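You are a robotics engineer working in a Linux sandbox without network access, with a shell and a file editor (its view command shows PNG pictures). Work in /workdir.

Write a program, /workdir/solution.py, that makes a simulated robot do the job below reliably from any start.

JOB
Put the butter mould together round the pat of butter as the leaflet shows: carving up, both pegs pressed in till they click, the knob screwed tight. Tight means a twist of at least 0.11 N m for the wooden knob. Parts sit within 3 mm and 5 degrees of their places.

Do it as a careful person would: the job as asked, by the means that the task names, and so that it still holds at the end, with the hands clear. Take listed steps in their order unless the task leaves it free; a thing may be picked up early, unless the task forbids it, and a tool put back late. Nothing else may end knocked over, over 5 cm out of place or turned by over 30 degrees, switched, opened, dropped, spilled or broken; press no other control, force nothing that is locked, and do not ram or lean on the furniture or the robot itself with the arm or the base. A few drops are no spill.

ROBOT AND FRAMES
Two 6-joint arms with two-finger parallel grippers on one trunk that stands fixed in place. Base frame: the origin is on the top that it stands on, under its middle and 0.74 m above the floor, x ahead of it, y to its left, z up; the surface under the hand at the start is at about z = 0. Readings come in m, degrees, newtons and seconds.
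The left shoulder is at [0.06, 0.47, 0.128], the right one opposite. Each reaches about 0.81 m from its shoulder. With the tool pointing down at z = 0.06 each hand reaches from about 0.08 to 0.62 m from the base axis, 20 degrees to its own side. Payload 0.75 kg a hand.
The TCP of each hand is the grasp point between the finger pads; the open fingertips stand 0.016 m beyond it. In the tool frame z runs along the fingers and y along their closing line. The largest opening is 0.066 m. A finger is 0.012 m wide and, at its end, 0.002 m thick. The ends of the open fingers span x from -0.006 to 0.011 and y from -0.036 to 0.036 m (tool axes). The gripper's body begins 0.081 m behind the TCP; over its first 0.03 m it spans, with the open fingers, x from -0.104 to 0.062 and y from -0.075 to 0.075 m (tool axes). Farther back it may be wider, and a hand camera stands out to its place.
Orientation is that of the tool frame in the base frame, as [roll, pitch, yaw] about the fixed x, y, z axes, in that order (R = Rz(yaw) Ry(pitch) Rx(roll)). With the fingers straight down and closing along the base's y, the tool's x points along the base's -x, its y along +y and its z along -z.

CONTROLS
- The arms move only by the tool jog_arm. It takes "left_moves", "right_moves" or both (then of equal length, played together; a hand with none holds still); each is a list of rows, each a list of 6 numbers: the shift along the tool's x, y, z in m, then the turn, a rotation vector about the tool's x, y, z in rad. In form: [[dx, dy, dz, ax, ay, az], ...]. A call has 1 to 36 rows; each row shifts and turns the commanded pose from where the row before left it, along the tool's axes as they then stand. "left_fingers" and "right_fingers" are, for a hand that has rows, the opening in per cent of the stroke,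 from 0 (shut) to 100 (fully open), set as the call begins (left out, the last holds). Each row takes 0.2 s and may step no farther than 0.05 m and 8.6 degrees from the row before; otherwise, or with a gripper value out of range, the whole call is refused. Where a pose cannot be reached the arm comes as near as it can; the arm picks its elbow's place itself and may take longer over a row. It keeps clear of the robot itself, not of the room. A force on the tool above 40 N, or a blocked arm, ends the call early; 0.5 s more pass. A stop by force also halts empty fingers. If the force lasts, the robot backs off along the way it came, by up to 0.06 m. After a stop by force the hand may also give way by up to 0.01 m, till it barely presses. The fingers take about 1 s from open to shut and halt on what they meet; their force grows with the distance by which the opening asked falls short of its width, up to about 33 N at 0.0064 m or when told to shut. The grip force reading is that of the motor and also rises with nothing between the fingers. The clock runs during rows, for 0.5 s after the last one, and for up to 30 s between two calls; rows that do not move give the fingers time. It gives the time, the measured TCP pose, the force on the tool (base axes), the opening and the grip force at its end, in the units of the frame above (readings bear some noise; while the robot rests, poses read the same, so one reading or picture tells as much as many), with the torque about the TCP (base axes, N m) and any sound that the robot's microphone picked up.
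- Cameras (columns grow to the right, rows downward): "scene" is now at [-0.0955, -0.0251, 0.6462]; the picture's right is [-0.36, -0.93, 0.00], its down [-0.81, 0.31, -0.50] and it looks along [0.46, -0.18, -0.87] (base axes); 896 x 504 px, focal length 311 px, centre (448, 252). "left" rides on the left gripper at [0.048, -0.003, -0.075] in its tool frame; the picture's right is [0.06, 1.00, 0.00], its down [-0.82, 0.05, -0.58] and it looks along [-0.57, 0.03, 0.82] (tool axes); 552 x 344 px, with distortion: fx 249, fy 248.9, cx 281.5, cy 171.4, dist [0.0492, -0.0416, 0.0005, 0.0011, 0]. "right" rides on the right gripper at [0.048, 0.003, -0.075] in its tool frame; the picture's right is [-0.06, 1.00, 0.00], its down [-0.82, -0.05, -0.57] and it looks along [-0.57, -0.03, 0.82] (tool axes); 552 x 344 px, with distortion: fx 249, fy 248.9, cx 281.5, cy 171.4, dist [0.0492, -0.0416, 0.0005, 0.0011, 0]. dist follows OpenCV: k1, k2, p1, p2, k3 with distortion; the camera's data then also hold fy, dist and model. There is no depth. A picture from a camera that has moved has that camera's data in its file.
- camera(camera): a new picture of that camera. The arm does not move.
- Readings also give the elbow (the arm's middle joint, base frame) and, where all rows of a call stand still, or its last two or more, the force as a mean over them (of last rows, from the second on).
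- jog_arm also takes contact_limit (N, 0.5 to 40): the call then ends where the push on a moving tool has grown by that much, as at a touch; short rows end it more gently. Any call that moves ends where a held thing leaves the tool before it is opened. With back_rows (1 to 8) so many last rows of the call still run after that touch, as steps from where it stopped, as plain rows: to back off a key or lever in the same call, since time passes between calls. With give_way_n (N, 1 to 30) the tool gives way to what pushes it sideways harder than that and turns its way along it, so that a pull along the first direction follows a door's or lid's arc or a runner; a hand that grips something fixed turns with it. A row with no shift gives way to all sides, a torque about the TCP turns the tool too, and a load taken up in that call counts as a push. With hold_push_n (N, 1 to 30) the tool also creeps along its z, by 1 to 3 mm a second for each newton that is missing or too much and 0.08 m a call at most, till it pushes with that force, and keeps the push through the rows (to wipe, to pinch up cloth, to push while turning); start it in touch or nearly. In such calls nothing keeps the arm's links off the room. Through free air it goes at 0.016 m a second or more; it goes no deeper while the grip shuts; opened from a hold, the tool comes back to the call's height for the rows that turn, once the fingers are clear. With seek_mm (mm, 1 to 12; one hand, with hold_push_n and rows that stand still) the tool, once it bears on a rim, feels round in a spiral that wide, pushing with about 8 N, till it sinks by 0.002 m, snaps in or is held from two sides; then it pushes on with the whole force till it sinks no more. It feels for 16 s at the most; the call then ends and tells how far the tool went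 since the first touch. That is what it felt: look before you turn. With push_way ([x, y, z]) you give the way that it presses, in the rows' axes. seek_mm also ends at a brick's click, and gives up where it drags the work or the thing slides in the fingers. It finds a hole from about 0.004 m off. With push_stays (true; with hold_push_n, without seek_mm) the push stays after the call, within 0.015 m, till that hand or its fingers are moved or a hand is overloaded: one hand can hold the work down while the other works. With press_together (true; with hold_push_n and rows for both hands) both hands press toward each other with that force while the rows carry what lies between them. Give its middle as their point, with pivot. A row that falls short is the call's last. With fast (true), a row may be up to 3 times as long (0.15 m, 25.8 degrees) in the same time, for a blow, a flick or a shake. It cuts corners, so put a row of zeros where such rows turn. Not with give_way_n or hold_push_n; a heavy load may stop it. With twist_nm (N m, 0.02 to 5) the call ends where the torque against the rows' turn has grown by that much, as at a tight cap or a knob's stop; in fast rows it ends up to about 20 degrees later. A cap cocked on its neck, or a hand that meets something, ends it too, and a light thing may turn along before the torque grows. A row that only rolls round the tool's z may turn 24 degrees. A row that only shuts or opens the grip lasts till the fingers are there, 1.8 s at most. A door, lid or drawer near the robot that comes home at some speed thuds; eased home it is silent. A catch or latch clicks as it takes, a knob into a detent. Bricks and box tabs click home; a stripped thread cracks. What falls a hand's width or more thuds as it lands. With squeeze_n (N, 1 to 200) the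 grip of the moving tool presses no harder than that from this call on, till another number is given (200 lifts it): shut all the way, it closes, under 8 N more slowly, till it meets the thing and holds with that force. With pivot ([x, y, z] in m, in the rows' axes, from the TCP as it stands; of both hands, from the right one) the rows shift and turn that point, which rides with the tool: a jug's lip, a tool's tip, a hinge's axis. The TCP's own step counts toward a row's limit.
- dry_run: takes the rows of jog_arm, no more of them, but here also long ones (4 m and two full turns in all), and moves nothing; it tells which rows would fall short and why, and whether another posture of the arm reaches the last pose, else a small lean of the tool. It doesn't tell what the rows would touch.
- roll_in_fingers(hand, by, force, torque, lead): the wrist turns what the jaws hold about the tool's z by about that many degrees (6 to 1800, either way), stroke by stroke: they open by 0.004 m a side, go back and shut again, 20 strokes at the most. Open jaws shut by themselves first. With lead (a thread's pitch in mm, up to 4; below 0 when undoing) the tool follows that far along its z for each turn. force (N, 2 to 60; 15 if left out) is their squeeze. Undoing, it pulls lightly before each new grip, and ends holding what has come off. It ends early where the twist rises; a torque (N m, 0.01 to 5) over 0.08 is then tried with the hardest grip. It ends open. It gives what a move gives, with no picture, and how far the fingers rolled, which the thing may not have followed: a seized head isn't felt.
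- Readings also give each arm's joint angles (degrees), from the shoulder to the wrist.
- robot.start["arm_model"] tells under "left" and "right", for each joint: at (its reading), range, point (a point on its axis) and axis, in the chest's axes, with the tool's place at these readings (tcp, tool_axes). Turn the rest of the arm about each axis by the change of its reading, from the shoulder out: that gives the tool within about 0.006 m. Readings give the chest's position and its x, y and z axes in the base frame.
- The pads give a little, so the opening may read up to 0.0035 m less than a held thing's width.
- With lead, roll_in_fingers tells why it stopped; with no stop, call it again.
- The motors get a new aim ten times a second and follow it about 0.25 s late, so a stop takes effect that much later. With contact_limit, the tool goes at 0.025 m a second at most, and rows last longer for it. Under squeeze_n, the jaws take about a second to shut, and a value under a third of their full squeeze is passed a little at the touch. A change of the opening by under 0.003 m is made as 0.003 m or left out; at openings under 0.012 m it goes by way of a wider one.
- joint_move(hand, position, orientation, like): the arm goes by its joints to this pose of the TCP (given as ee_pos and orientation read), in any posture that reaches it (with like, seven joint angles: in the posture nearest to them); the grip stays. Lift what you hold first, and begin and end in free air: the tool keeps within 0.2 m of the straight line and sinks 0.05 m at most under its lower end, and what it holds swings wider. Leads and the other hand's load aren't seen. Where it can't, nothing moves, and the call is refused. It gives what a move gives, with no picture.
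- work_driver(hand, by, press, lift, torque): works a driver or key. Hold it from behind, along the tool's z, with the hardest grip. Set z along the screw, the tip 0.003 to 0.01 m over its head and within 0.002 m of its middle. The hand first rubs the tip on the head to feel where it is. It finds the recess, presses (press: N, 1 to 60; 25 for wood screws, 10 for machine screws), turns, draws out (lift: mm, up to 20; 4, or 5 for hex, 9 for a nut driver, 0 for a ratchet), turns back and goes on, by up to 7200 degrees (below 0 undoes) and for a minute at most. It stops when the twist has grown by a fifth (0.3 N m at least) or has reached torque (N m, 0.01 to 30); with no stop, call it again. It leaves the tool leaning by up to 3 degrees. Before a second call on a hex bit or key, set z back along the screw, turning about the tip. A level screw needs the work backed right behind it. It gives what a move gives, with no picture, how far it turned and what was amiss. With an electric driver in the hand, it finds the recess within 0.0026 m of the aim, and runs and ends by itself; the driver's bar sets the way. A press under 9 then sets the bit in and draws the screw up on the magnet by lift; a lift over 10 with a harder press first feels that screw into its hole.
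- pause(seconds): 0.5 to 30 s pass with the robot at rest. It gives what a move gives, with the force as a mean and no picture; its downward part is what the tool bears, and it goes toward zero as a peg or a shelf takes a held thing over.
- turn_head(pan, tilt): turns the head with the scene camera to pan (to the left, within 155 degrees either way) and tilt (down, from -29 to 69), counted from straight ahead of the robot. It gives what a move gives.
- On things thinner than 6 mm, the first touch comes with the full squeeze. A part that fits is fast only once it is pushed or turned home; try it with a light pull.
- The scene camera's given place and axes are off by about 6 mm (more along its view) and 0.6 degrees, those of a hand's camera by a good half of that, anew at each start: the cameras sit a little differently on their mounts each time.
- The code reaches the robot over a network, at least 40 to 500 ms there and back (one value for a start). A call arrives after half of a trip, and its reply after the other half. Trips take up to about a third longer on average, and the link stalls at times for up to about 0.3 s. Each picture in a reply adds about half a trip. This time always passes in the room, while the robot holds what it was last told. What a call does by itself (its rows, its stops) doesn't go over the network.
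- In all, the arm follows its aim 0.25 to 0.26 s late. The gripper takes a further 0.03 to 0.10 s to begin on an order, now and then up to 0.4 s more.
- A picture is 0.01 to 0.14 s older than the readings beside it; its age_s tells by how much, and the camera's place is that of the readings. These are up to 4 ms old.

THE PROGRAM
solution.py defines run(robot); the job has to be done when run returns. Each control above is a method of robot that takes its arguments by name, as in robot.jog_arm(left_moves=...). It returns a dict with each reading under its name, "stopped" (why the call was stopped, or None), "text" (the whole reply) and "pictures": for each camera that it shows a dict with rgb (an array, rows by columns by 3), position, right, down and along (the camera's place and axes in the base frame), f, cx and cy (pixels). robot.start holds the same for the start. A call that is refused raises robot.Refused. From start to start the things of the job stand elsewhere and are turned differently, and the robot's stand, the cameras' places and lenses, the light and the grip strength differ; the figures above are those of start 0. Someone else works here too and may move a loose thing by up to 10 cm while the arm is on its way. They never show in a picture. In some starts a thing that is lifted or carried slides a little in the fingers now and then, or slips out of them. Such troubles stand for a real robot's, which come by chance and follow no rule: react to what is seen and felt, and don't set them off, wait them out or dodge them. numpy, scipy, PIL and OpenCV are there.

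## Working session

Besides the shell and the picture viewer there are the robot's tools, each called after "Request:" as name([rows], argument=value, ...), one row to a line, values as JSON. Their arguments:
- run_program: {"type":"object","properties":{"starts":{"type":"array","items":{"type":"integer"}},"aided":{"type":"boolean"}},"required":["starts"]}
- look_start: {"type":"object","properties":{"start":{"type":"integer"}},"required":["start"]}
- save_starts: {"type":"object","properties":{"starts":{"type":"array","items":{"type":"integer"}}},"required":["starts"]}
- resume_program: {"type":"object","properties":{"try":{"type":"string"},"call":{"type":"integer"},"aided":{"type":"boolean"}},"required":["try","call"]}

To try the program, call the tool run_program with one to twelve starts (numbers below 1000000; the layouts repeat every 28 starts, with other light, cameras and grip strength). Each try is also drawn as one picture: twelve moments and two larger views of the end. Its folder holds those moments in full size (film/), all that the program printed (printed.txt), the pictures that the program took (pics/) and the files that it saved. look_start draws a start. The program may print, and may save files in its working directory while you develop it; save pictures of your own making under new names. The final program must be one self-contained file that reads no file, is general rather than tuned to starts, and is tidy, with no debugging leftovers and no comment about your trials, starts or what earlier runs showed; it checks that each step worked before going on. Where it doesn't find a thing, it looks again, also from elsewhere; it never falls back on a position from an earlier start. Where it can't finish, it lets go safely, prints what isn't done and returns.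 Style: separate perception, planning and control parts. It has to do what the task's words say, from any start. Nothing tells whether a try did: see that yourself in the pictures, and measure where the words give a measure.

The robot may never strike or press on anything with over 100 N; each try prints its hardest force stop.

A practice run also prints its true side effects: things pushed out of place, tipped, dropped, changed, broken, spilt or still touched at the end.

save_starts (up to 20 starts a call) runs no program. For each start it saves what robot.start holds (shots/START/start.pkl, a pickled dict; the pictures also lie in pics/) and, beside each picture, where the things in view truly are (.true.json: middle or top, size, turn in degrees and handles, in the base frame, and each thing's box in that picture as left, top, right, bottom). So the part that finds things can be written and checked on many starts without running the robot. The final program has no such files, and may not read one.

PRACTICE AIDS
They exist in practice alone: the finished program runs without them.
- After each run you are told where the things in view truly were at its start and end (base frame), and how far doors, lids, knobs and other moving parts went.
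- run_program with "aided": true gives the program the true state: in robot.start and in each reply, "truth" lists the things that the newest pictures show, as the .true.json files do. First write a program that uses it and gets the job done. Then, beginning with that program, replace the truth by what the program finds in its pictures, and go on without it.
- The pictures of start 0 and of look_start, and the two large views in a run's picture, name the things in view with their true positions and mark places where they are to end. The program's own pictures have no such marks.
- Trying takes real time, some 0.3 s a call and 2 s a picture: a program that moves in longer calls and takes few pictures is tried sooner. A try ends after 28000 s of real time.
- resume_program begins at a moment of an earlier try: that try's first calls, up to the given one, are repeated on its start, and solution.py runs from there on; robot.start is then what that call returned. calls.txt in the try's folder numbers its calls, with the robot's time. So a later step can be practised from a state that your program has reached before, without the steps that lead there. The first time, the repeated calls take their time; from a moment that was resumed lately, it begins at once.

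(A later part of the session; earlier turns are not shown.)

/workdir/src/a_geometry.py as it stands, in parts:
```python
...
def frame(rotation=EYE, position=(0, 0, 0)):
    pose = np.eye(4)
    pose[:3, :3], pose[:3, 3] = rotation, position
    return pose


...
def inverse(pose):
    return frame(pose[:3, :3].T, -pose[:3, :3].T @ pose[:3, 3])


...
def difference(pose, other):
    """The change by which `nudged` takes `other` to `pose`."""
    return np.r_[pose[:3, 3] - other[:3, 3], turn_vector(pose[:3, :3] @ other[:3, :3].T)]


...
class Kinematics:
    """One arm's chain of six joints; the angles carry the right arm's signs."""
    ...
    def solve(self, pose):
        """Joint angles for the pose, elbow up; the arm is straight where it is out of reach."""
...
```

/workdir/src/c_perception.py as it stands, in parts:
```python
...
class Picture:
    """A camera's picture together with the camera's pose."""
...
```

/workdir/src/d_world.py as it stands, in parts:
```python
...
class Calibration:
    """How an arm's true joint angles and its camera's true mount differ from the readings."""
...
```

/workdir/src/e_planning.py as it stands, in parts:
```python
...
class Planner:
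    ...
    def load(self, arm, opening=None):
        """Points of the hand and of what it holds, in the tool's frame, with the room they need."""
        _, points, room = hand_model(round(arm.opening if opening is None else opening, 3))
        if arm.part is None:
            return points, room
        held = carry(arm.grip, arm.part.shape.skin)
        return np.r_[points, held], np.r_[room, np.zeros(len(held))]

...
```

```bash
cd /workdir; cat src/d_world.py src/e_planning.py
```

```text
class Part:
    """What is known of a part: where it is, and whether it is in a rack, in a hand or in its seat."""

    def __init__(self, kind, pose=None, racked=False):
        self.kind, self.shape, self.pose, self.racked = kind, SHAPES[kind], pose, racked
        self.seat = None
        self.holder = None


class World:
    """The things on the table as last seen."""

    LOOSE = ("base", "butter", "plate", "block", "yoke", "yoke", "knob")

    def __init__(self):
        self.board = None
        self.parts = [Part(kind) for kind in self.LOOSE]
        self.parts += [Part(kind, racked=True) for kind in RACKED for _ in RACKED[kind]]
        self.base = self.parts[0]

    def of_kind(self, kind):
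        return [part for part in self.parts if part.kind == kind]

    def set_board(self, pose):
        self.board = levelled(pose, BOARD_TOP)
        for kind in RACKED:
            for part, place in zip(self.of_kind(kind), RACKED[kind]):
                if part.racked:
                    part.pose = self.board @ place

    def move_base(self, pose):
        """Takes the seated parts along."""
        motion = pose @ inverse(self.base.pose)
        for part in self.parts:
            if part is self.base or part.seat is not None:
                part.pose = motion @ part.pose

    def things(self, *but):
        """Shapes and poses of all that stands on the table."""
        return ([(SHAPES["board"], self.board), (LEAFLET[0], self.board @ LEAFLET[1])]
                + [(part.shape, part.pose) for part in self.parts
                   if part.pose is not None and part.holder is None and part not in but])


def levelled(pose, height):
    return frame(turn(Z * np.arctan2(pose[1, 0], pose[0, 0])), [pose[0, 3], pose[1, 3], height])


class Calibration:
    """How an arm's true joint angles and its camera's true mount differ from the readings."""

    MOUNTS = {"left": frame(turn([-0.4901, -0.4604, 1.4583]), [0.0478, -0.0028, -0.0743]),
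              "right": frame(turn([-0.4695, -0.4968, 1.5731]), [0.048, 0.0031, -0.0744])}
    PRIOR = np.array([2.5] * 6 + [0.7] * 3) * DEG

    def __init__(self, name, kinematics):
        self.kinematics = kinematics
        self.read_mount = self.mount = self.MOUNTS[name]
        self.terms = np.zeros(9)
        self.views = []

    def error(self, q, terms=None):
        """True less read angles: an offset for each joint, and a sag for the three that carry weight."""
        terms = self.terms if terms is None else terms
        upper, fore, hand = np.sin(np.cumsum([q[1] + Kinematics.BEND, q[2] - Kinematics.BEND, q[4]]))
        sag = terms[6:] * [upper + 0.6 * fore + 0.2 * hand - 1, fore + 0.4 * hand - 1, hand]
        return terms[:6] + [0, sag[0], sag[1], 0, sag[2], 0]

    def true_angles(self, read_pose, terms=None):
        q = self.kinematics.solve(read_pose)
        return q + self.error(q, terms)

    def read_angles(self, q):
        return q - self.error(q - self.error(q))

    def fit_mount(self, shots):
        """Finds the camera's place on the hand from pictures of the fingers at given openings."""
        sigma, poses = spread(3, 0.25), []
        for data, opening in shots:
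            picture = Picture(data)
            picture.pose = self.read_mount
            grid = pose_grid(np.eye(4), [span(9 * MM, MM)] * 3)
            fit = best_fit(picture, finger_shape(opening), grid, sigma)
            if fit.quality > 0.5:
                poses.append((np.linalg.inv(fit.covariance), difference(fit.pose, np.eye(4))))
        if not poses:
            return False
        change = np.linalg.solve(sum(w for w, _ in poses), sum(w @ x for w, x in poses))
        self.mount = inverse(nudged(np.eye(4), change)) @ self.read_mount
        return True


def fit_joints(calibrations, base):
    """Fits the arms' joint errors and the base's pose to all views of the base; returns that pose."""
    def base_pose(x):
        return nudged(base, np.r_[x[-3:-1], 0, 0, 0, x[-1]])

    def misses(x):
        out = [x[-3:] / [0.01, 0.01, 2 * DEG]]
        for calibration, terms in zip(calibrations, x[:-3].reshape(-1, 9)):
            out.append(terms / calibration.PRIOR)
            for read_pose, seen in calibration.views:
                tool = calibration.kinematics.forward(calibration.true_angles(read_pose, terms))
                out.append(difference(tool @ calibration.mount @ seen, base_pose(x)) / spread(0.7, 0.15))
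        return np.concatenate(out)

    guess = np.r_[np.concatenate([c.terms for c in calibrations]), np.zeros(3)]
    x = least_squares(misses, guess, x_scale=0.01).x
    x = least_squares(misses, x, x_scale=0.01, loss="cauchy", f_scale=3).x
    for calibration, terms in zip(calibrations, x[:-3].reshape(-1, 9)):
        calibration.terms = terms
    return base_pose(x)


# ======================================================================
# Planning
# ======================================================================

FULL_OPENING = 0.066
FINGER_END = np.array([4, 0, 16.5]) * MM

# Ways to grip: a point on the surface, the way in, the closing line, the width, how deep the
# fingertips go, the shifts along the edge that may be tried, and the largest lean.
GRIPS = {
    "block": [((0, 0, 0), -Z, Y, 59, 7.5, (0, 12, -12), 50)],
    "butter": [((0, 0, 0), -Z, Y, 54, 21, (0, 8, -8), 60)],
    "side": [((0, 0, 0), -Z, Y, 12, 11, (0, 15, -15, 35, -35), 60)],
    "end": [((0, 0, 0), -Z, X, 8, 11, (0, 10, -10, 22, -22), 60)],
    "yoke": [((0, 0, 0), -Z, X, 16, 11, (0, 14, -14, 30, -30), 60),
             ((8, 0, -7), -X, Z, 14, 12, (0, 14, -14, 28, -28), 40),
             ((-8, 0, -7), X, Z, 14, 12, (0, 14, -14, 28, -28), 40)],
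    "peg": [((0, 0, 0), -Z, Y, 18, 15, (0,), 50)],
    "plate": [((0, 0, 0), -Z, Y, 58, 6.5, (0, 12, -12), 50)],
    "knob": [((0, 0, 0), -Z, Y, 32, 15, (0,), 0)],
}

# How far above its seat a part is clear of the mould, and how far it must rise to leave its rack.
ENTRY = {"block": 3, "butter": 0, "side": 11, "end": 62, "yoke": 20, "peg": 77, "plate": 13, "knob": 8}
RACK_DEPTH = {"side": 11, "end": 16, "peg": 35}
HOVER = 14 * MM


class Grasp:
    """The tool's pose in a part's frame, and the part's width between the fingers."""

    def __init__(self, tool, width, cost=0.0):
        self.tool, self.width, self.cost = tool, width, cost
        self.opening = min(FULL_OPENING, width + 14 * MM)
        self.release = min(FULL_OPENING, width + 5 * MM)


@functools.lru_cache(None)
def grasps_of(kind):
    found = []
    for point, way, closing, width, depth, shifts, most in GRIPS[kind]:
        for shift, lean, side in itertools.product(shifts, span(most, 10) * DEG, (1, -1)):
            z = turn(closing * lean) @ way
            rotation = np.array([np.cross(side * closing, z), side * closing, z]).T
            deep = depth - 3 * abs(np.sin(lean))
            tip = point + np.cross(closing, way) * shift + way * deep + (z - way * np.cos(lean)) * min(5, deep / 2)
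            middle = X * FINGER_END[0] if kind == "knob" else 0
            tool = frame(rotation, tip * MM - rotation @ (FINGER_END - middle))
            found.append(Grasp(tool, width * MM, (lean / (35 * DEG)) ** 2 + (shift / 14) ** 2))
    return sorted(found, key=lambda grasp: grasp.cost)


def clearance(points, room, things, far=0.03):
    """The least room that the points have to spare, from the table and from the things."""
    least = min(far, (points[:, 2] - room).min())
    for shape, pose in things:
        local = (points - pose[:3, 3]) @ pose[:3, :3]
        near = ((local > shape.bounds[0] - far) & (local < shape.bounds[1] + far)).all(1)
        if near.any():
            least = min(least, (box_distance(local[near], shape.boxes) - room[near]).min())
    return least


def hand_clearance(tool, opening, things):
    _, points, room = hand_model(round(opening, 3))
    return clearance(carry(tool, points), room, things)


def hand_at(tool, opening):
    return hand_model(round(opening, 3))[0], tool


def strain(arm, tool):
    """A cost for the arm's posture at this pose: high when stretched or twisted, infinite out of reach."""
    q = arm.calibration.read_angles(arm.kinematics.solve(tool))
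    if not (arm.kinematics.within_limits(q) and arm.kinematics.solve(tool)[2] > Kinematics.LOW[2]):
        return np.inf
    elbow, forearm, wrist, roll = q[2:] / DEG
    return (max(0, 60 - elbow) / 25) ** 2 + (forearm / 70) ** 2 + (max(0, 35 - wrist) / 15) ** 2 + (roll / 200) ** 2


def crowding(room):
    return np.inf if room < 0.5 * MM else (2 * MM / room) ** 1.5


def aimed(arm, target, tilt, lean, spin, distance):
    """A tool pose whose camera looks at the target past the fingertips; angles from the arm's own line."""
    toward = target - arm.kinematics.shoulder
    rotation = (turn(Z * np.arctan2(toward[1], toward[0])) @ turn(-Y * tilt * DEG) @ turn(X * lean * DEG)
                @ np.diag([-1.0, 1, -1]) @ turn(Z * spin * DEG))
    return looking(arm, rotation, target, distance)


def looking(arm, rotation, target, distance):
    sight = arm.calibration.mount[:3, 3] + distance * unit(np.array([-0.36, 0, 0.93]))
    return frame(rotation, target - rotation @ sight)


class Planner:
    """Chooses arms, grasps and paths."""

    def __init__(self, world, arms):
        self.world, self.arms = world, arms

    def other(self, arm):
        return self.arms[arm is self.arms[0]]

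    def obstacles(self, *but):
        return self.world.things(*but) + [STANDS]

    # ---- paths

    def load(self, arm, opening=None):
        """Points of the hand and of what it holds, in the tool's frame, with the room they need."""
        _, points, room = hand_model(round(arm.opening if opening is None else opening, 3))
        if arm.part is None:
            return points, room
        held = carry(arm.grip, arm.part.shape.skin)
        return np.r_[points, held], np.r_[room, np.zeros(len(held))]

    def raised(self, arm, q, height, points):
        """Postures from q upward till all the points are above the height."""
        path = [q]
        while len(path) < 30:
            tool = arm.kinematics.forward(path[-1])
            if carry(tool, points)[:, 2].min() >= height:
                break
            step = arm.kinematics.solve(shifted(tool, Z * 0.015))
            if step[2] < min(path[-1][2], 45 * DEG) or step[4] > 115 * DEG:
                step = path[-1] - np.eye(6)[1] * 0.015 / np.linalg.norm(tool[:3, 3] - arm.kinematics.shoulder)
            path.append(step)
        return path

    def path(self, arm, goal):
        """Postures that take the arm and what it holds through free air to the goal."""
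        points, room = self.load(arm)
        other = self.other(arm)
        things = self.obstacles() + [hand_at(other.tool, other.opening)]
        start, end = arm.kinematics.solve(arm.tool), arm.kinematics.solve(goal)

        def spare(q):
            return clearance(carry(arm.kinematics.forward(q), points), room, things)

        ends = [(arm.kinematics.forward(q), spare(q)) for q in (start, end)]
        best = (-np.inf, None)
        for height in (0, 0.09, 0.12, 0.15, 0.19, 0.24, 0.3):
            up, down = self.raised(arm, start, height, points), self.raised(arm, end, height, points)
            count = int(np.abs(down[-1] - up[-1]) @ [0.6, 0.6, 0.5, 0.25, 0.25, 0.12] / 0.015) + 1
            path = up + list(np.linspace(up[-1], down[-1], count + 1)[1:-1]) + down[::-1]
            worst = np.inf
            for q in path:
                tool = arm.kinematics.forward(q)
                needed = min([0.02] + [room_there - MM + 0.25 * apart(tool, pose)[0] for pose, room_there in ends])
                worst = min(worst, spare(q) - needed)
                if worst < max(best[0], -0.012):
                    break
            else:
                best = (worst, path)
                if worst >= 0:
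                    break
        if best[1] is None:
            raise Trouble(f"the {arm.name} arm has no free path")
        return best[1]

    def view(self, arm, target, like=None, distance=0.2):
        """A pose from which the arm's camera sees the target, turned as `like` if that can be."""
        poses = [aimed(arm, target, tilt, 0, spin, distance) for tilt in (0, 15, 30, 45)
                 for spin in range(-150, 151, 50)]
        if like is not None:
            poses.append(looking(arm, like[:3, :3], target, distance))
        things = self.obstacles()
        costs = [0.3 * strain(arm, pose) + (0 if like is None else 2 * apart(pose, like)[1]) for pose in poses]
        for k in np.argsort(costs):
            if np.isfinite(costs[k]) and hand_clearance(poses[k], FULL_OPENING, things) > 0.015:
                return poses[k]
        if distance > 0.3:
            raise Trouble(f"the {arm.name} arm cannot look there")
        return self.view(arm, target, like, distance + 0.04)

    # ---- grasps

    @staticmethod
    def lift_of(part):
        return RACK_DEPTH[part.kind] * MM + 0.008 if part.racked else 0.012

    def pick(self, arm, part, grasp):
        """The cost of taking the part so, and the tool's pose for it."""
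        things, options = self.obstacles(), []
        for alike in ALIKE[part.kind] if part.shape.profile is not None else ROUND[:1]:
            tool = part.pose @ alike @ grasp.tool
            cost = strain(arm, tool) + 0.3 * strain(arm, shifted(tool, Z * self.lift_of(part)))
            if tool[2, 2] < -0.4 and np.isfinite(cost):
                options.append((cost, tool))
        best = (np.inf, None)
        for cost, tool in sorted(options, key=lambda option: option[0]):
            if cost < best[0]:
                poses = [shifted(tool, -tool[:3, 2] * back) for back in (0, 0.015, 0.035)]
                cost += crowding(min(hand_clearance(pose, grasp.opening, things) for pose in poses))
                best = min(best, (cost, tool), key=lambda option: option[0])
        return best

    def put(self, arm, part, grasp, seat):
        """The cost of seating the part with this grasp, and the part's pose in the base's frame then."""
        options = []
        for alike in ALIKE[part.kind]:
            tool = self.world.base.pose @ seat @ alike @ grasp.tool
            cost = strain(arm, tool) + 0.5 * strain(arm, shifted(tool, Z * (ENTRY[part.kind] * MM + HOVER)))
            if tool[2, 2] < -0.55 and np.isfinite(cost):
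                options.append((cost, tool, seat @ alike))
        best, things = (np.inf, None), self.obstacles(part)
        for cost, tool, place in sorted(options, key=lambda option: option[0]):
            if cost < best[0]:
                tool = shifted(tool, Z * 0.01 * (part.kind == "plate"))
                cost += crowding(hand_clearance(tool, grasp.release, things) + MM)
                best = min(best, (cost, place), key=lambda option: option[0])
        return best

    def meeting(self, giver, given, taker, taken):
        """Where a part can pass from one grasp to the other: its cost and the part's pose, or None."""
        way_a, way_b = given.tool[:3, 2], taken.tool[:3, 2]
        if not -0.45 < way_a @ way_b < 0.6:
            return None
        holding = [hand_at(given.tool, given.opening)]
        _, points, room = hand_model(round(taken.opening, 3))
        if clearance(carry(taken.tool, points), room, holding) < 0.009:
            return None
        across, down = unit(way_b - way_a), unit(way_a + way_b)
        local = np.array([np.cross(across, -down), across, -down]).T
        facing = turn(Z * np.pi * (taker.name == "left"))
        middle = (given.tool[:3, 3] + taken.tool[:3, 3]) / 2
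        best = (np.inf, None)
        for x, tip, swing in itertools.product((0.2, 0.28), (0, 20, -20), (0, 20)):
            rotation = turn(-Y * swing * DEG) @ turn(X * tip * DEG) @ facing @ local.T
            pose = frame(rotation, np.array([x, 0, 0.24]) - rotation @ middle)
            cost = strain(giver, pose @ given.tool) + strain(taker, pose @ taken.tool)
            best = min(best, (cost, pose), key=lambda option: option[0])
        return best if best[0] < 8 else None

    def route(self, part, seat):
        """The cheapest way of the part into the seat: its cost and the (arm, grasp) pairs that hold it in turn."""
        grasps = grasps_of(part.kind)
        if part.holder is None:
            starts = [(self.pick(arm, part, g)[0] + 0.3 * g.cost, arm, g) for arm in self.arms for g in grasps]
        else:
            starts = [(0, part.holder, part.holder.grasp())]
        starts = sorted([s for s in starts if np.isfinite(s[0])], key=lambda s: s[0])
        best = min([(cost + g.cost + self.put(arm, part, g, seat)[0], [(arm, g)]) for cost, arm, g in starts]
                   + [(np.inf, None)], key=lambda option: option[0])
        if best[0] < 14 or part.kind not in ("side", "end", "yoke"):
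            return best
        ends = [(self.put(arm, part, g, seat)[0] + g.cost, arm, g) for arm in self.arms for g in grasps]
        ends = sorted([e for e in ends if np.isfinite(e[0])], key=lambda e: e[0])
        pairs = sorted(itertools.product(starts, ends[:40]), key=lambda pair: pair[0][0] + pair[1][0])
        for (cost_a, giver, given), (cost_b, taker, taken) in pairs:
            if cost_a + cost_b + 10 > best[0]:
                break
            if giver is not taker and self.meeting(giver, given, taker, taken):
                return cost_a + cost_b + 10, [(giver, given), (taker, taken)]
        for (cost_a, arm, first), (cost_b, same, last) in pairs[:60]:
            helper = self.other(arm)
            for middle in grasps if arm is same and cost_a + cost_b + 20 < best[0] else ():
                if self.meeting(arm, first, helper, middle) and self.meeting(helper, middle, arm, last):
                    return cost_a + cost_b + 20, [(arm, first), (helper, middle), (arm, last)]
        return best
```

```bash
cd /workdir; cat dev/load.py dev/bot.py dev/p1.py dev/s1.py; cat solution.py; ls runs; ls dev
```

```text
import glob as _g, pickle, sys, time, os
for _f in sorted(_g.glob('/workdir/src/[a-z]_*.py')): exec(compile(open(_f).read(),_f,'exec'))
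np.set_printoptions(precision=2,suppress=True,linewidth=190)
KIND={'butter mould base':'base','carved print block':'block','butter pat':'butter','grooved side board':'side','end board':'end','clamp yoke':'yoke','press plate':'plate','locking peg':'peg','wooden knob':'knob','work board':'board'}
def overlay(p,items,sc=2,crop=None,gamma=1):
    im=cv2.resize((255*(p.rgb/255.)**gamma).astype(np.uint8),None,fx=sc,fy=sc,interpolation=cv2.INTER_CUBIC)
    for k,(sh,T) in enumerate(items):
        P,D=edges_in_sight(p,sh,T,[it for j,it in enumerate(items) if j!=k])
        for u in (p.pixels(carry(T,P))+.5)*sc-.5: cv2.circle(im,(int(round(u[0])),int(round(u[1]))),1 if sc>2 else 0,(0,255,255),-1)
    return im if crop is None else im[int(crop[1]*sc):int(crop[3]*sc),int(crop[0]*sc):int(crop[2]*sc)]
def sheet(ims,fn='/tmp/a.png',cols=2,rot=False):
    h=max(i.shape[0] for i in ims);w=max(i.shape[1] for i in ims); W=np.zeros((h*((len(ims)+cols-1)//cols),w*cols,3),np.uint8)
    for k,i in enumerate(ims): W[k//cols*h:k//cols*h+i.shape[0],k%cols*w:k%cols*w+i.shape[1]]=i[::-1,::-1] if rot else i
    cv2.imwrite(fn,W[...,::-1])
import pickle
from kin import *
LOG=[]
def rows_from(Ts):
    out=[]
    for A,B in zip(Ts[:-1],Ts[1:]):
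        D=inv(A)@B; out.append([float(x) for x in np.r_[D[:3,3],rv(D[:3,:3])]])
    return out
def interp(A,B,s):
    return SE(A[:3,:3]@Rot.from_rotvec(rv(A[:3,:3].T@B[:3,:3])*s).as_matrix(),A[:3,3]*(1-s)+B[:3,3]*s)
def line(A,B,step=0.035,ang=7.5):
    e=err(A,B); n=int(max(1,np.ceil(np.linalg.norm(e[:3])/1000/step),np.ceil(np.linalg.norm(e[3:])/ang)))
    return [interp(A,B,i/n) for i in range(1,n+1)]
def jline(h,A,B,step=0.035,ang=7.5):
    qa,qb=ik(h,A),ik(h,B)
    for n in range(1,200):
        Ts=[A]
        for i in range(1,n+1):
            T=fk(h,qa+(qb-qa)*i/n); T[2,3]=max(T[2,3],A[2,3]+(B[2,3]-A[2,3])*i/n); Ts.append(T)
        es=np.array([err(a,b) for a,b in zip(Ts[:-1],Ts[1:])])
        if np.linalg.norm(es[:,:3],axis=1).max()<step*1000 and np.linalg.norm(es[:,3:],axis=1).max()<ang: return Ts[1:]
class Bot:
    def __init__(s,robot):
        s.r=robot; s.last=robot.start; s.cmd={h:pose(s.last,h) for h in SH}
    def call(s,name,tag='',**k):
        r=getattr(s.r,name)(**k)
        LOG.append((name,tag,k,r,dict(s.cmd)))
        if 'left_ee_pos' in r: s.last=r
        return r
    def path(s,h,Ts,tag='',quiet=False,**k):
        rows=rows_from([s.cmd[h]]+Ts); s.cmd[h]=Ts[-1]
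        for i in range(0,len(rows),36):
            r=s.call('jog_arm',tag,**{h+'_moves':rows[i:i+36]},**k)
        if not quiet: print(tag,h,'err',err(pose(r,h),Ts[-1]).round(1),np.degrees(ik(h,pose(r,h))-ik(h,Ts[-1])).round(2),r['stopped'],r[h+'_wrist_force'],r['clock'])
        return r
    def go(s,h,T,tag='',**k): return s.path(h,line(s.cmd[h],T)+[T],tag,**k)
    def via(s,h,T,z,tag='',**k):
        A=s.cmd[h].copy(); B=T.copy(); Ts=[]
        A[2,3]=max(A[2,3],z); B[2,3]=max(B[2,3],z)
        while ik(h,A) is None: A[2,3]-=0.005
        while ik(h,B) is None: B[2,3]-=0.005
        return s.path(h,line(s.cmd[h],A)+jline(h,A,B)+line(B,T)+[T],tag,**k)
    def cam(s,h,tag=''): return s.call('camera',tag,camera=h)['pictures'][h]
    def save(s): pickle.dump((s.r.start,LOG),open('log.pkl','wb'))
def view(p,yaw,pitch,d,v=-0.25):
    # tool pose whose camera sees p at distance d, at normalised row v
    T=mk([0,0,0],yaw,pitch); c=np.array([0.048,0,-0.075]); dirn=np.array([-0.57,0,0.82])+v*np.array([-0.82,0,-0.57]); dirn/=np.linalg.norm(dirn)
    T[:3,3]=np.array(p)-T[:3,:3]@(c+d*dirn); return T
exec(open('load.py').read()); import json
class A:
    def __init__(s,n,sg): s.name=n; s.kinematics=Kinematics([.06,.47*sg,.128]); s.calibration=Calibration(n,s.kinematics); s.part=None; s.opening=.066; s.tool=frame(np.diag([-1.,1,-1]),[.3,.47*sg,.27])
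def world(S):
    th=json.load(open(f'../shots/{S}/pics/000_scene.true.json'))['things']; w=World()
    b=[t for t in th if t['name']=='work board'][0]; w.set_board(at(b['centre'][0]*1000,b['centre'][1]*1000,12,b['yaw']+90))
    for k in set(w.LOOSE):
        for p,t in zip(w.of_kind(k),[t for t in th if KIND.get(t['name'])==k]):
            ly=ON_X_FACE if t['tilt']>60 else EYE
            p.pose=resting(p.shape,laid(p.shape,ly,t['yaw']*DEG,np.r_[t['centre'][:2],.012]),w.board)
    return w
if __name__=='__main__':
  for S in map(int,sys.argv[1:]):
    w=world(S); arms=[A('left',1),A('right',-1)]; pl=Planner(w,arms); out=f'{S}:'; t0=time.time()
    for k in SEATS:
        parts=w.of_kind(k)
        if any(p.pose is None for p in parts): out+=f' {k}?'; continue
        R={(i,j):pl.route(p,s) for i,p in enumerate(parts) for j,s in enumerate(SEATS[k])}
        perm=min(itertools.permutations(range(len(parts))),key=lambda pm:sum(R[i,j][0] for i,j in enumerate(pm)))
        out+=f' {k[:3]}'
        for i,j in enumerate(perm):
            c,r=R[i,j]; out+=f" {c:.0f}"+(''.join(a.name[0].upper()+'%d'%np.degrees(np.arccos(abs(g.tool[2,2]))).round() for a,g in r) if r else '!!!')
            parts[i].pose=w.base.pose@SEATS[k][j]; parts[i].seat=SEATS[k][j]; parts[i].racked=False
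        out+=' |'
    print(out,f'{time.time()-t0:.0f}s',flush=True)
exec(open('load.py').read())
ims=[]
for f in sorted(_g.glob('../runs/0[01][09]_*/log.pkl')):
    st,L=pickle.load(open(f,'rb')); r=L[-1][3]; p=Picture(r['pictures']['scene']); t0=time.time()
    import json; r['truth']=json.load(open(f'../shots/{int(f[17:19])%28}/pics/000_scene.true.json'))['things']+r['truth']
    sv=Survey(p); b=sv.board(); tb=[t for t in r['truth'] if t['name']=='work board'][0]
    level=frame(turn(Z*np.arctan2(b.pose[1,0],b.pose[0,0])),np.r_[b.pose[:2,3],BOARD_TOP]); p.pose=level@inverse(b.pose)@p.pose; board=level
    off=board[:2,3]-tb['centre'][:2]
    s=f'{f[17:19]} b{b.quality:.2f} {off*1000} '
    others=[(SHAPES['board'],board)]+[(SHAPES[k],board@T) for k in RACKED for T in RACKED[k]]+[(LEAFLET[0],board@LEAFLET[1])]
    for k in ('base','butter','plate','block','yoke','yoke','knob'):
        fit=sv.find(k,board,others); others.append((SHAPES[k],fit.pose))
        c=carry(fit.pose,SHAPES[k].bounds.mean(0)[None])[0]; t=min([t for t in r['truth'] if KIND.get(t['name'])==k],key=lambda t:np.linalg.norm(c-t['centre']))
        tilt=np.degrees(np.arccos(fit.pose[2,2])); ax=fit.pose[:3,1]; dy=(np.degrees(np.arctan2(ax[1],ax[0]))-90-t['yaw']+90)%180-90
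        s+=f"| {k[:4]} {fit.quality:.2f} {np.linalg.norm(c[:2]-off-t['centre'][:2])*1000:.0f}mm {dy*(k!='knob'):.0f} {tilt:.0f}/{t['tilt']}"
    print(s,f'{time.time()-t0:.0f}s'); ims.append(overlay(p,others,4,(470,200,700,340)))
sheet([ims[i] for i in (0,5,6,9)],cols=2)
import sys; sys.path.insert(0,'/workdir/dev')
from bot import *
def run(robot):
    b=Bot(robot)
    try:
        for h,s in (('left',1),('right',-1)):
            b.path(h,jline(h,b.cmd[h],mk([0.30,0.47*s,0.27],0))+[mk([0.30,0.47*s,0.27],0)],quiet=True)
        r=b.call('turn_head',pan=0,tilt=58)
        b.cam('scene')
    finally:
        b.save()
002_start1
004_start0
005_start0
006_start1
007_start1
008_start1
009_start28
010_start30
010_start37
010_start38
010_start39
010_start41
010_start43
010_start45
010_start46
010_start48
010_start50
010_start51
010_start52
T0.pkl
__pycache__
basefit.pkl
basefit2.pkl
bot.py
c1.py
f1.py
fing.pkl
head.py
hyst.pkl
ims_base.pkl
ims_block.pkl
ims_end.pkl
ims_pegs.pkl
ims_plate.pkl
ims_side.pkl
ims_yoke.pkl
kin.py
load.py
mask_left.npy
mask_right.npy
mont.py
p1.py
p2.py
p3.py
s1.py
s2.py
t1.py
t2.py
t3.py
t4.py
t5.py
t6.py
t7.py
v1.py
v2.py
v3.py
v4.py
vis0.py
```

View /workdir/start0/pics/000_scene.png

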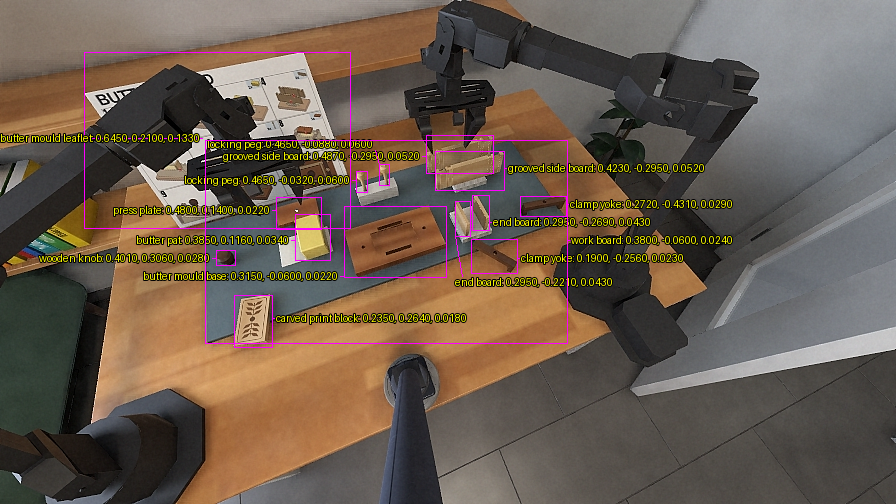

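```bash
cd /workdir/dev; cat > c2.py <<'E'
exec(open('load.py').read())
for f in sorted(_g.glob('../shots/*/start.pkl'))[:28:3]:
    s=pickle.load(open(f,'rb')); out=f[9:12]
    for h,sg in (('left',1),('right',-1)):
        T=frame(Rotation.from_euler('xyz',s[h+'_orientation'],degrees=True).as_matrix(),s[h+'_ee_pos'])
        p=Picture(s['pictures'][h]); d=difference(inverse(T)@p.pose,Calibration.MOUNTS[h])
        k=Kinematics([.06,.47*sg,.128]); q=k.solve(T)/DEG
        out+=f" {d[:3]*1000} {d[3:]/DEG} f{p.focal[0]:.0f} q{np.abs(q)-np.abs(np.delete(s[h+'_joint angles'],2))}"
    print(out)
print(s.keys()); print(s['pictures']['left'].keys())
E
python c2.py; head -c 2500 ../runs/007_start1/printed.txt; echo; head -c 3000 ../runs/008_start1/printed.txt; head -5 ../runs/008_start1/calls.txt | cut -c1-200
```

```text
0/s [-0.16  0.04  0.07] [ 0.01 -0.05  0.05] f249 q[ 0.04  0.04 -0.17  0.04  0.09  0.13] [ 0.26  0.67 -0.34] [-0.02  0.02  0.06] f249 q[ 0.02 -0.07  0.07  0.07 -0.06  0.01]
11/ [0.26 0.31 0.35] [ 0.18 -0.05  0.13] f249 q[-0.02 -0.03 -0.06  0.03 -0.03  0.06] [-0.13 -1.01  0.07] [ 0.18 -0.04  0.19] f249 q[ 0.07 -0.    0.01  0.   -0.07  0.05]
14/ [-0.13 -0.33  0.1 ] [-0.03 -0.03  0.1 ] f249 q[-0.01  0.03 -0.07  0.04 -0.01  0.05] [-0.16  0.48  0.17] [-0.01 -0.05  0.07] f249 q[ 0.03  0.07 -0.04 -0.02  0.02 -0.  ]
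17/ [ 0.47 -0.43 -0.03] [ 0.07 -0.02  0.1 ] f249 q[-0.05  0.04 -0.01  0.02  0.03  0.04] [-0.84 -0.17  0.34] [0.14 0.01 0.08] f249 q[ 0.   -0.01 -0.1   0.03  0.01  0.01]
2/s [ 0.54  0.11 -0.31] [-0.03 -0.03  0.03] f249 q[ 0.02  0.05 -0.04  0.01 -0.03  0.01] [ 0.17 -0.58 -0.14] [-0.03 -0.03  0.04] f249 q[ 0.    0.02  0.    0.02 -0.02 -0.  ]
22/ [-0.07 -0.54  0.07] [ 0.07 -0.19  0.08] f249 q[ 0.04 -0.02 -0.04  0.05  0.02  0.03] [-0.14  0.37 -0.04] [ 0.08 -0.22  0.07] f249 q[-0.    0.04 -0.02 -0.02  0.03  0.11]
25/ [-0.04 -0.54  0.05] [ 0.09 -0.07  0.11] f249 q[ 0.   -0.03  0.03  0.03  0.02  0.  ] [-0.07  0.74  0.06] [0.15 0.04 0.14] f249 q[ 0.   -0.01  0.02  0.04 -0.05 -0.01]
3/s [ 0.06 -0.21 -0.05] [-0.01 -0.13 -0.03] f249 q[ 0.07  0.03 -0.07  0.04  0.04  0.06] [-1.04  0.01  0.14] [-0.07 -0.09  0.06] f249 q[ 0.05  0.06 -0.11 -0.1   0.05  0.05]
6/s [-0.05 -0.59 -0.16] [0.01 0.08 0.08] f249 q[-0.04 -0.07  0.03  0.01 -0.07 -0.04] [-0.24  0.74 -0.16] [0.01 0.07 0.11] f249 q[-0.   -0.04 -0.03 -0.06 -0.01  0.1 ]
9/s [ 0.26  0.42 -0.05] [0.05 0.06 0.07] f249 q[ 0.08  0.02 -0.04  0.05  0.01  0.07] [ 0.54 -0.83 -0.11] [-0.02  0.02  0.05] f249 q[-0.02  0.03 -0.04  0.    0.08  0.08]
dict_keys(['stopped', 'text', 'clock', 'left_ee_pos', 'left_orientation', 'left_wrist_force', 'left_moment', 'left_opening', 'left_grasp_force', 'left_joint angles', 'left_elbow', 'right_ee_pos', 'right_orientation', 'right_wrist_force', 'right_moment', 'right_opening', 'right_grasp_force', 'right_joint angles', 'right_elbow', 'chest position', 'chest axes', 'head pan, tilt', 'pictures', 'arm_model'])
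dict_keys(['position', 'right', 'down', 'along', 'f', 'cx', 'cy', 'fy', 'dist', 'model', 'age_s', 'rgb'])
 left err [ 1.6 -2.  -3.5 -0.4  0.6  0. ] [ 0.23  0.71  0.03 -0.63 -0.38  0.26] None [7.3, -3.3, 3.8] 2.9
go 5.9 [-0.6  0.1  2.1 -0.3 -0.2 -0.3] [ 0.21  0.14 -0.64 -0.36  0.72  0.51] [-5.6, -13.7, -4.9] None
  pause 7.2 [ 0.   0.6  2.2 -0.3 -0.4 -0.3] [ 0.2   0.21 -0.78 -0.44  0.67  0.5 ] [-5.4, -13.0, -4.4] None
  pause 8.9 [ 0.1  0.8  2.3 -0.3 -0.4 -0.3] [ 0.2   0.27 -0.89 -0.44  0.72  0.5 ] [-5.3, -11.2, -3.9] None
  pause 11.7 [ 0.2  1.   2.4 -0.3 -0.4 -0.3] [ 0.2   0.32 -1.   -0.44  0.78  0.5 ] [-4.2, -9.6, -2.5] None
  pause 16.5 [ 0.2  1.2  2.4 -0.3 -0.4 -0.3] [ 0.21  0.37 -1.08 -0.44  0.81  0.51] [-3.9, -7.9, -1.4] None
  pause 25.3 [ 0.4  1.5  2.1 -0.3 -0.4 -0.3] [ 0.2   0.46 -1.17 -0.44  0.81  0.5 ] [-1.8, -4.5, -1.1] None
go 26.6 [ 0.1  0.1  5.6  0.  -0.5 -0.2] [ 0.18 -0.31 -0.55 -0.47  0.65  0.44] [0.8, 2.7, 3.0] None
  pause 27.9 [-0.2 -0.5  4.  -0.1 -0.5 -0.2] [ 0.19 -0.34 -0.19 -0.49  0.42  0.46] [0.9, 2.8, 2.6] None
  pause 29.7 [-0.2 -0.7  3.6 -0.2 -0.5 -0.2] [ 0.19 -0.29 -0.2  -0.51  0.47  0.46] [1.8, 3.4, 2.7] None
  pause 32.5 [ 0.  -0.9  3.  -0.2 -0.4 -0.2] [ 0.12 -0.28 -0.1  -0.42  0.39  0.38] [0.7, 1.9, 1.6] None
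  pause 37.3 [-0.2 -1.2  2.3 -0.3 -0.4 -0.2] [ 0.14 -0.26 -0.   -0.44  0.36  0.4 ] [0.7, 0.6, 1.8] None
  pause 46.1 [-0.3 -1.3  1.6 -0.4 -0.3 -0.2] [ 0.15 -0.19  0.02 -0.46  0.37  0.42] [0.0, -0.4, 1.6] None
go 47.1 [-0.4 -1.4 -4.8 -0.8 -0.2 -0.2] [ 0.17  0.34  0.35 -0.48  0.02  0.41] [-3.3, -7.2, -3.7] None
  pause 48.4 [-0.3 -1.4 -4.3 -0.8 -0.2 -0.2] [ 0.16  0.34  0.26 -0.48  0.11  0.4 ] [-3.8, -6.4, -3.4] None
  pause 50.3 [-0.2 -1.2 -3.7 -0.7 -0.2 -0.2] [ 0.15  0.3   0.21 -0.46  0.1   0.39] [-2.2, -5.3, -3.9] None
  pause 53.1 [ 0.  -1.  -3.2 -0.7 -0.2 -0.2] [ 0.14  0.35  0.03 -0.46  0.23  0.37] [-1.3, -4.0, -1.5] None
  pause 58.0 [ 0.5 -0.9 -2.8 -0.7 -0.3 -0.2] [ 0.12  0.31  0.02 -0.53  0.16  0.36] [-0.7, -2.9, -1.4] None
  pause 66.8 [ 0.5 -0.7 -2.3 -0.6 -0.3 -0.2] [ 0.12  0.26 -0.   -0.51  0.13  0.36] [-0.6, -0.6, -1.2] None
go 67.8 [ 0.3 -1.3 -4.  -0.8 -0.2 -0.2] [ 0.1   0.4   0.1  -0.48  0.21  0.33] [-3.6, -7.0, -3.7] None
  pause 69.1 [ 0.5 -1.  -3.2 -0.7 -0.2 -0.2] [ 0.08  0.39 -0.04 -0.46  0.26  0.31] [-3.2, -8.8, -3.8] None
  pause 70.9 [ 0.5 -0.8 -2.9 -0.8 -0.3 -0.2] [ 0.13  0.41 -0.13 -0.56  0.31  0.37] [-3.4, -6.6, -3.7] None
  pause 73.7 [ 0.5 -0.7 -2.1 -0.7 -0.3 -0.2] [ 0.13  0.34 -0.16 -0.53  0.31  0.36] [-2.0, -4.5, -2.1] None
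  pause 78.4 [ 0.6 -0.4 -1.6 -0.7 -0.3 -0.2] [ 0.13  0.4  -0.37 -0.53  0.45  
 left err [ 1.6 -2.  -3.5 -0.4  0.6  0. ] [ 0.23  0.71  0.03 -0.63 -0.38  0.26] None [7.3, -3.3, 3.8] 2.9
 right err [ 1.9  1.3  4.4  0.1 -0.3 -0.2] [-0.04  0.16 -1.12 -0.24  0.69  0.18] None [1.9, 2.8, 2.8] 6.7
above [ 0.99  0.33  1.82 -0.07 -0.29  0.05] [0.53 0.43 1.69 0.15 0.06 0.09]
[[ 1.7  1.6  0.6  0.2  1.1  1.1  0.3  1.3]
 [-0.  -0.6  0.6  0.6  0.9  0.4  0.5  0.3]
 [ 1.8  1.3  4.8  4.3  0.3  1.6 -0.1  0.8]]
dither [ 0.72 -0.7  -5.33 -0.7  -0.08 -0.04] [0.7  0.4  1.18 0.13 0.07 0.12]
[[ 1.7  0.8  1.4  0.8  0.4  0.1 -0.6  1.1]
 [-0.3 -1.2 -0.3 -0.4 -1.  -1.1 -0.2 -1. ]
 [-3.7 -3.9 -5.4 -6.  -5.5 -7.5 -6.2 -4.5]]
above2 [-0.29  0.2   1.61  0.33 -0.34 -0.09] [0.8  0.86 1.4  0.13 0.1  0.17]
[[ 0.  -0.8 -1.4 -0.4  1.5 -0.1 -0.9 -0.3]
 [-0.1  1.7  0.5 -1.5  0.  -0.   0.4  0.7]
 [ 2.   3.4  0.4 -0.5  1.8 -0.   2.6  3.2]]
none [-0.12 -0.55  1.28  0.34 -0.16  0.06] [0.61 0.84 1.51 0.12 0.04 0.01]
[[-0.7 -0.3 -0.5  0.8  1.  -0.5 -0.5 -0.4]
 [-0.1  0.1  0.1 -0.6 -1.2  0.6 -1.4 -2. ]
 [ 4.3  1.9  1.9  0.9  0.9  0.6  1.3 -1.5]]
2
[[-0.3 -0.2 -0.1 -0.   0.1  0.1  0.5  0.5  0.5  0.4  0.4  0.5  0.5  0.5  0.6  0.5  0.8  0.7  0.6  0.6  0.7  0.8  0.6  0.6]
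 [-1.9 -1.7 -1.6 -1.5 -1.4 -1.4 -1.  -1.  -1.  -1.1 -0.8 -0.6 -0.6 -0.5 -0.1 -0.1  0.  -0.  -0.1 -0.1 -0.   0.2 -0.  -0.1]
 [-1.  -0.6 -0.   0.5  0.6  0.9  1.2  1.4  1.6  2.   2.1  2.   2.2  2.3  2.6  2.7  2.4  2.4  2.5  2.5  2.2  2.2  2.5  2.6]]
0
[[ 0.2 -0.1 -0.4 -0.8 -1.1 -1.4 -1.5 -0.9 -1.2 -1.5 -1.8 -0.7 -0.6  0.4  0.1 -0.2 -0.5 -0.8 -1.1 -1.1 -0.4 -0.7 -1.  -1.1]
 [-0.2 -0.  -0.  -0.1 -0.1 -0.2 -0.2 -0.8 -0.6 -0.5 -0.4 -1.  -1.1 -1.5 -1.4 -1.4 -1.3 -1.2 -1.1 -1.1 -0.8 -0.7 -0.6 -0.6]
 [ 2.4  2.1  1.9  1.7  1.5  1.5  1.4  0.6  0.5  0.4  0.4  0.4  0.5  0.6  0.5  0.5  0.4  0.7  0.8  0.5  1.   0.8  0.8  0.9]]
1 2.9 s jog_arm
2 6.7 s jog_arm
3 8.7 s jog_arm
4 9.0 s camera
5 11.1 s jog_arm
```

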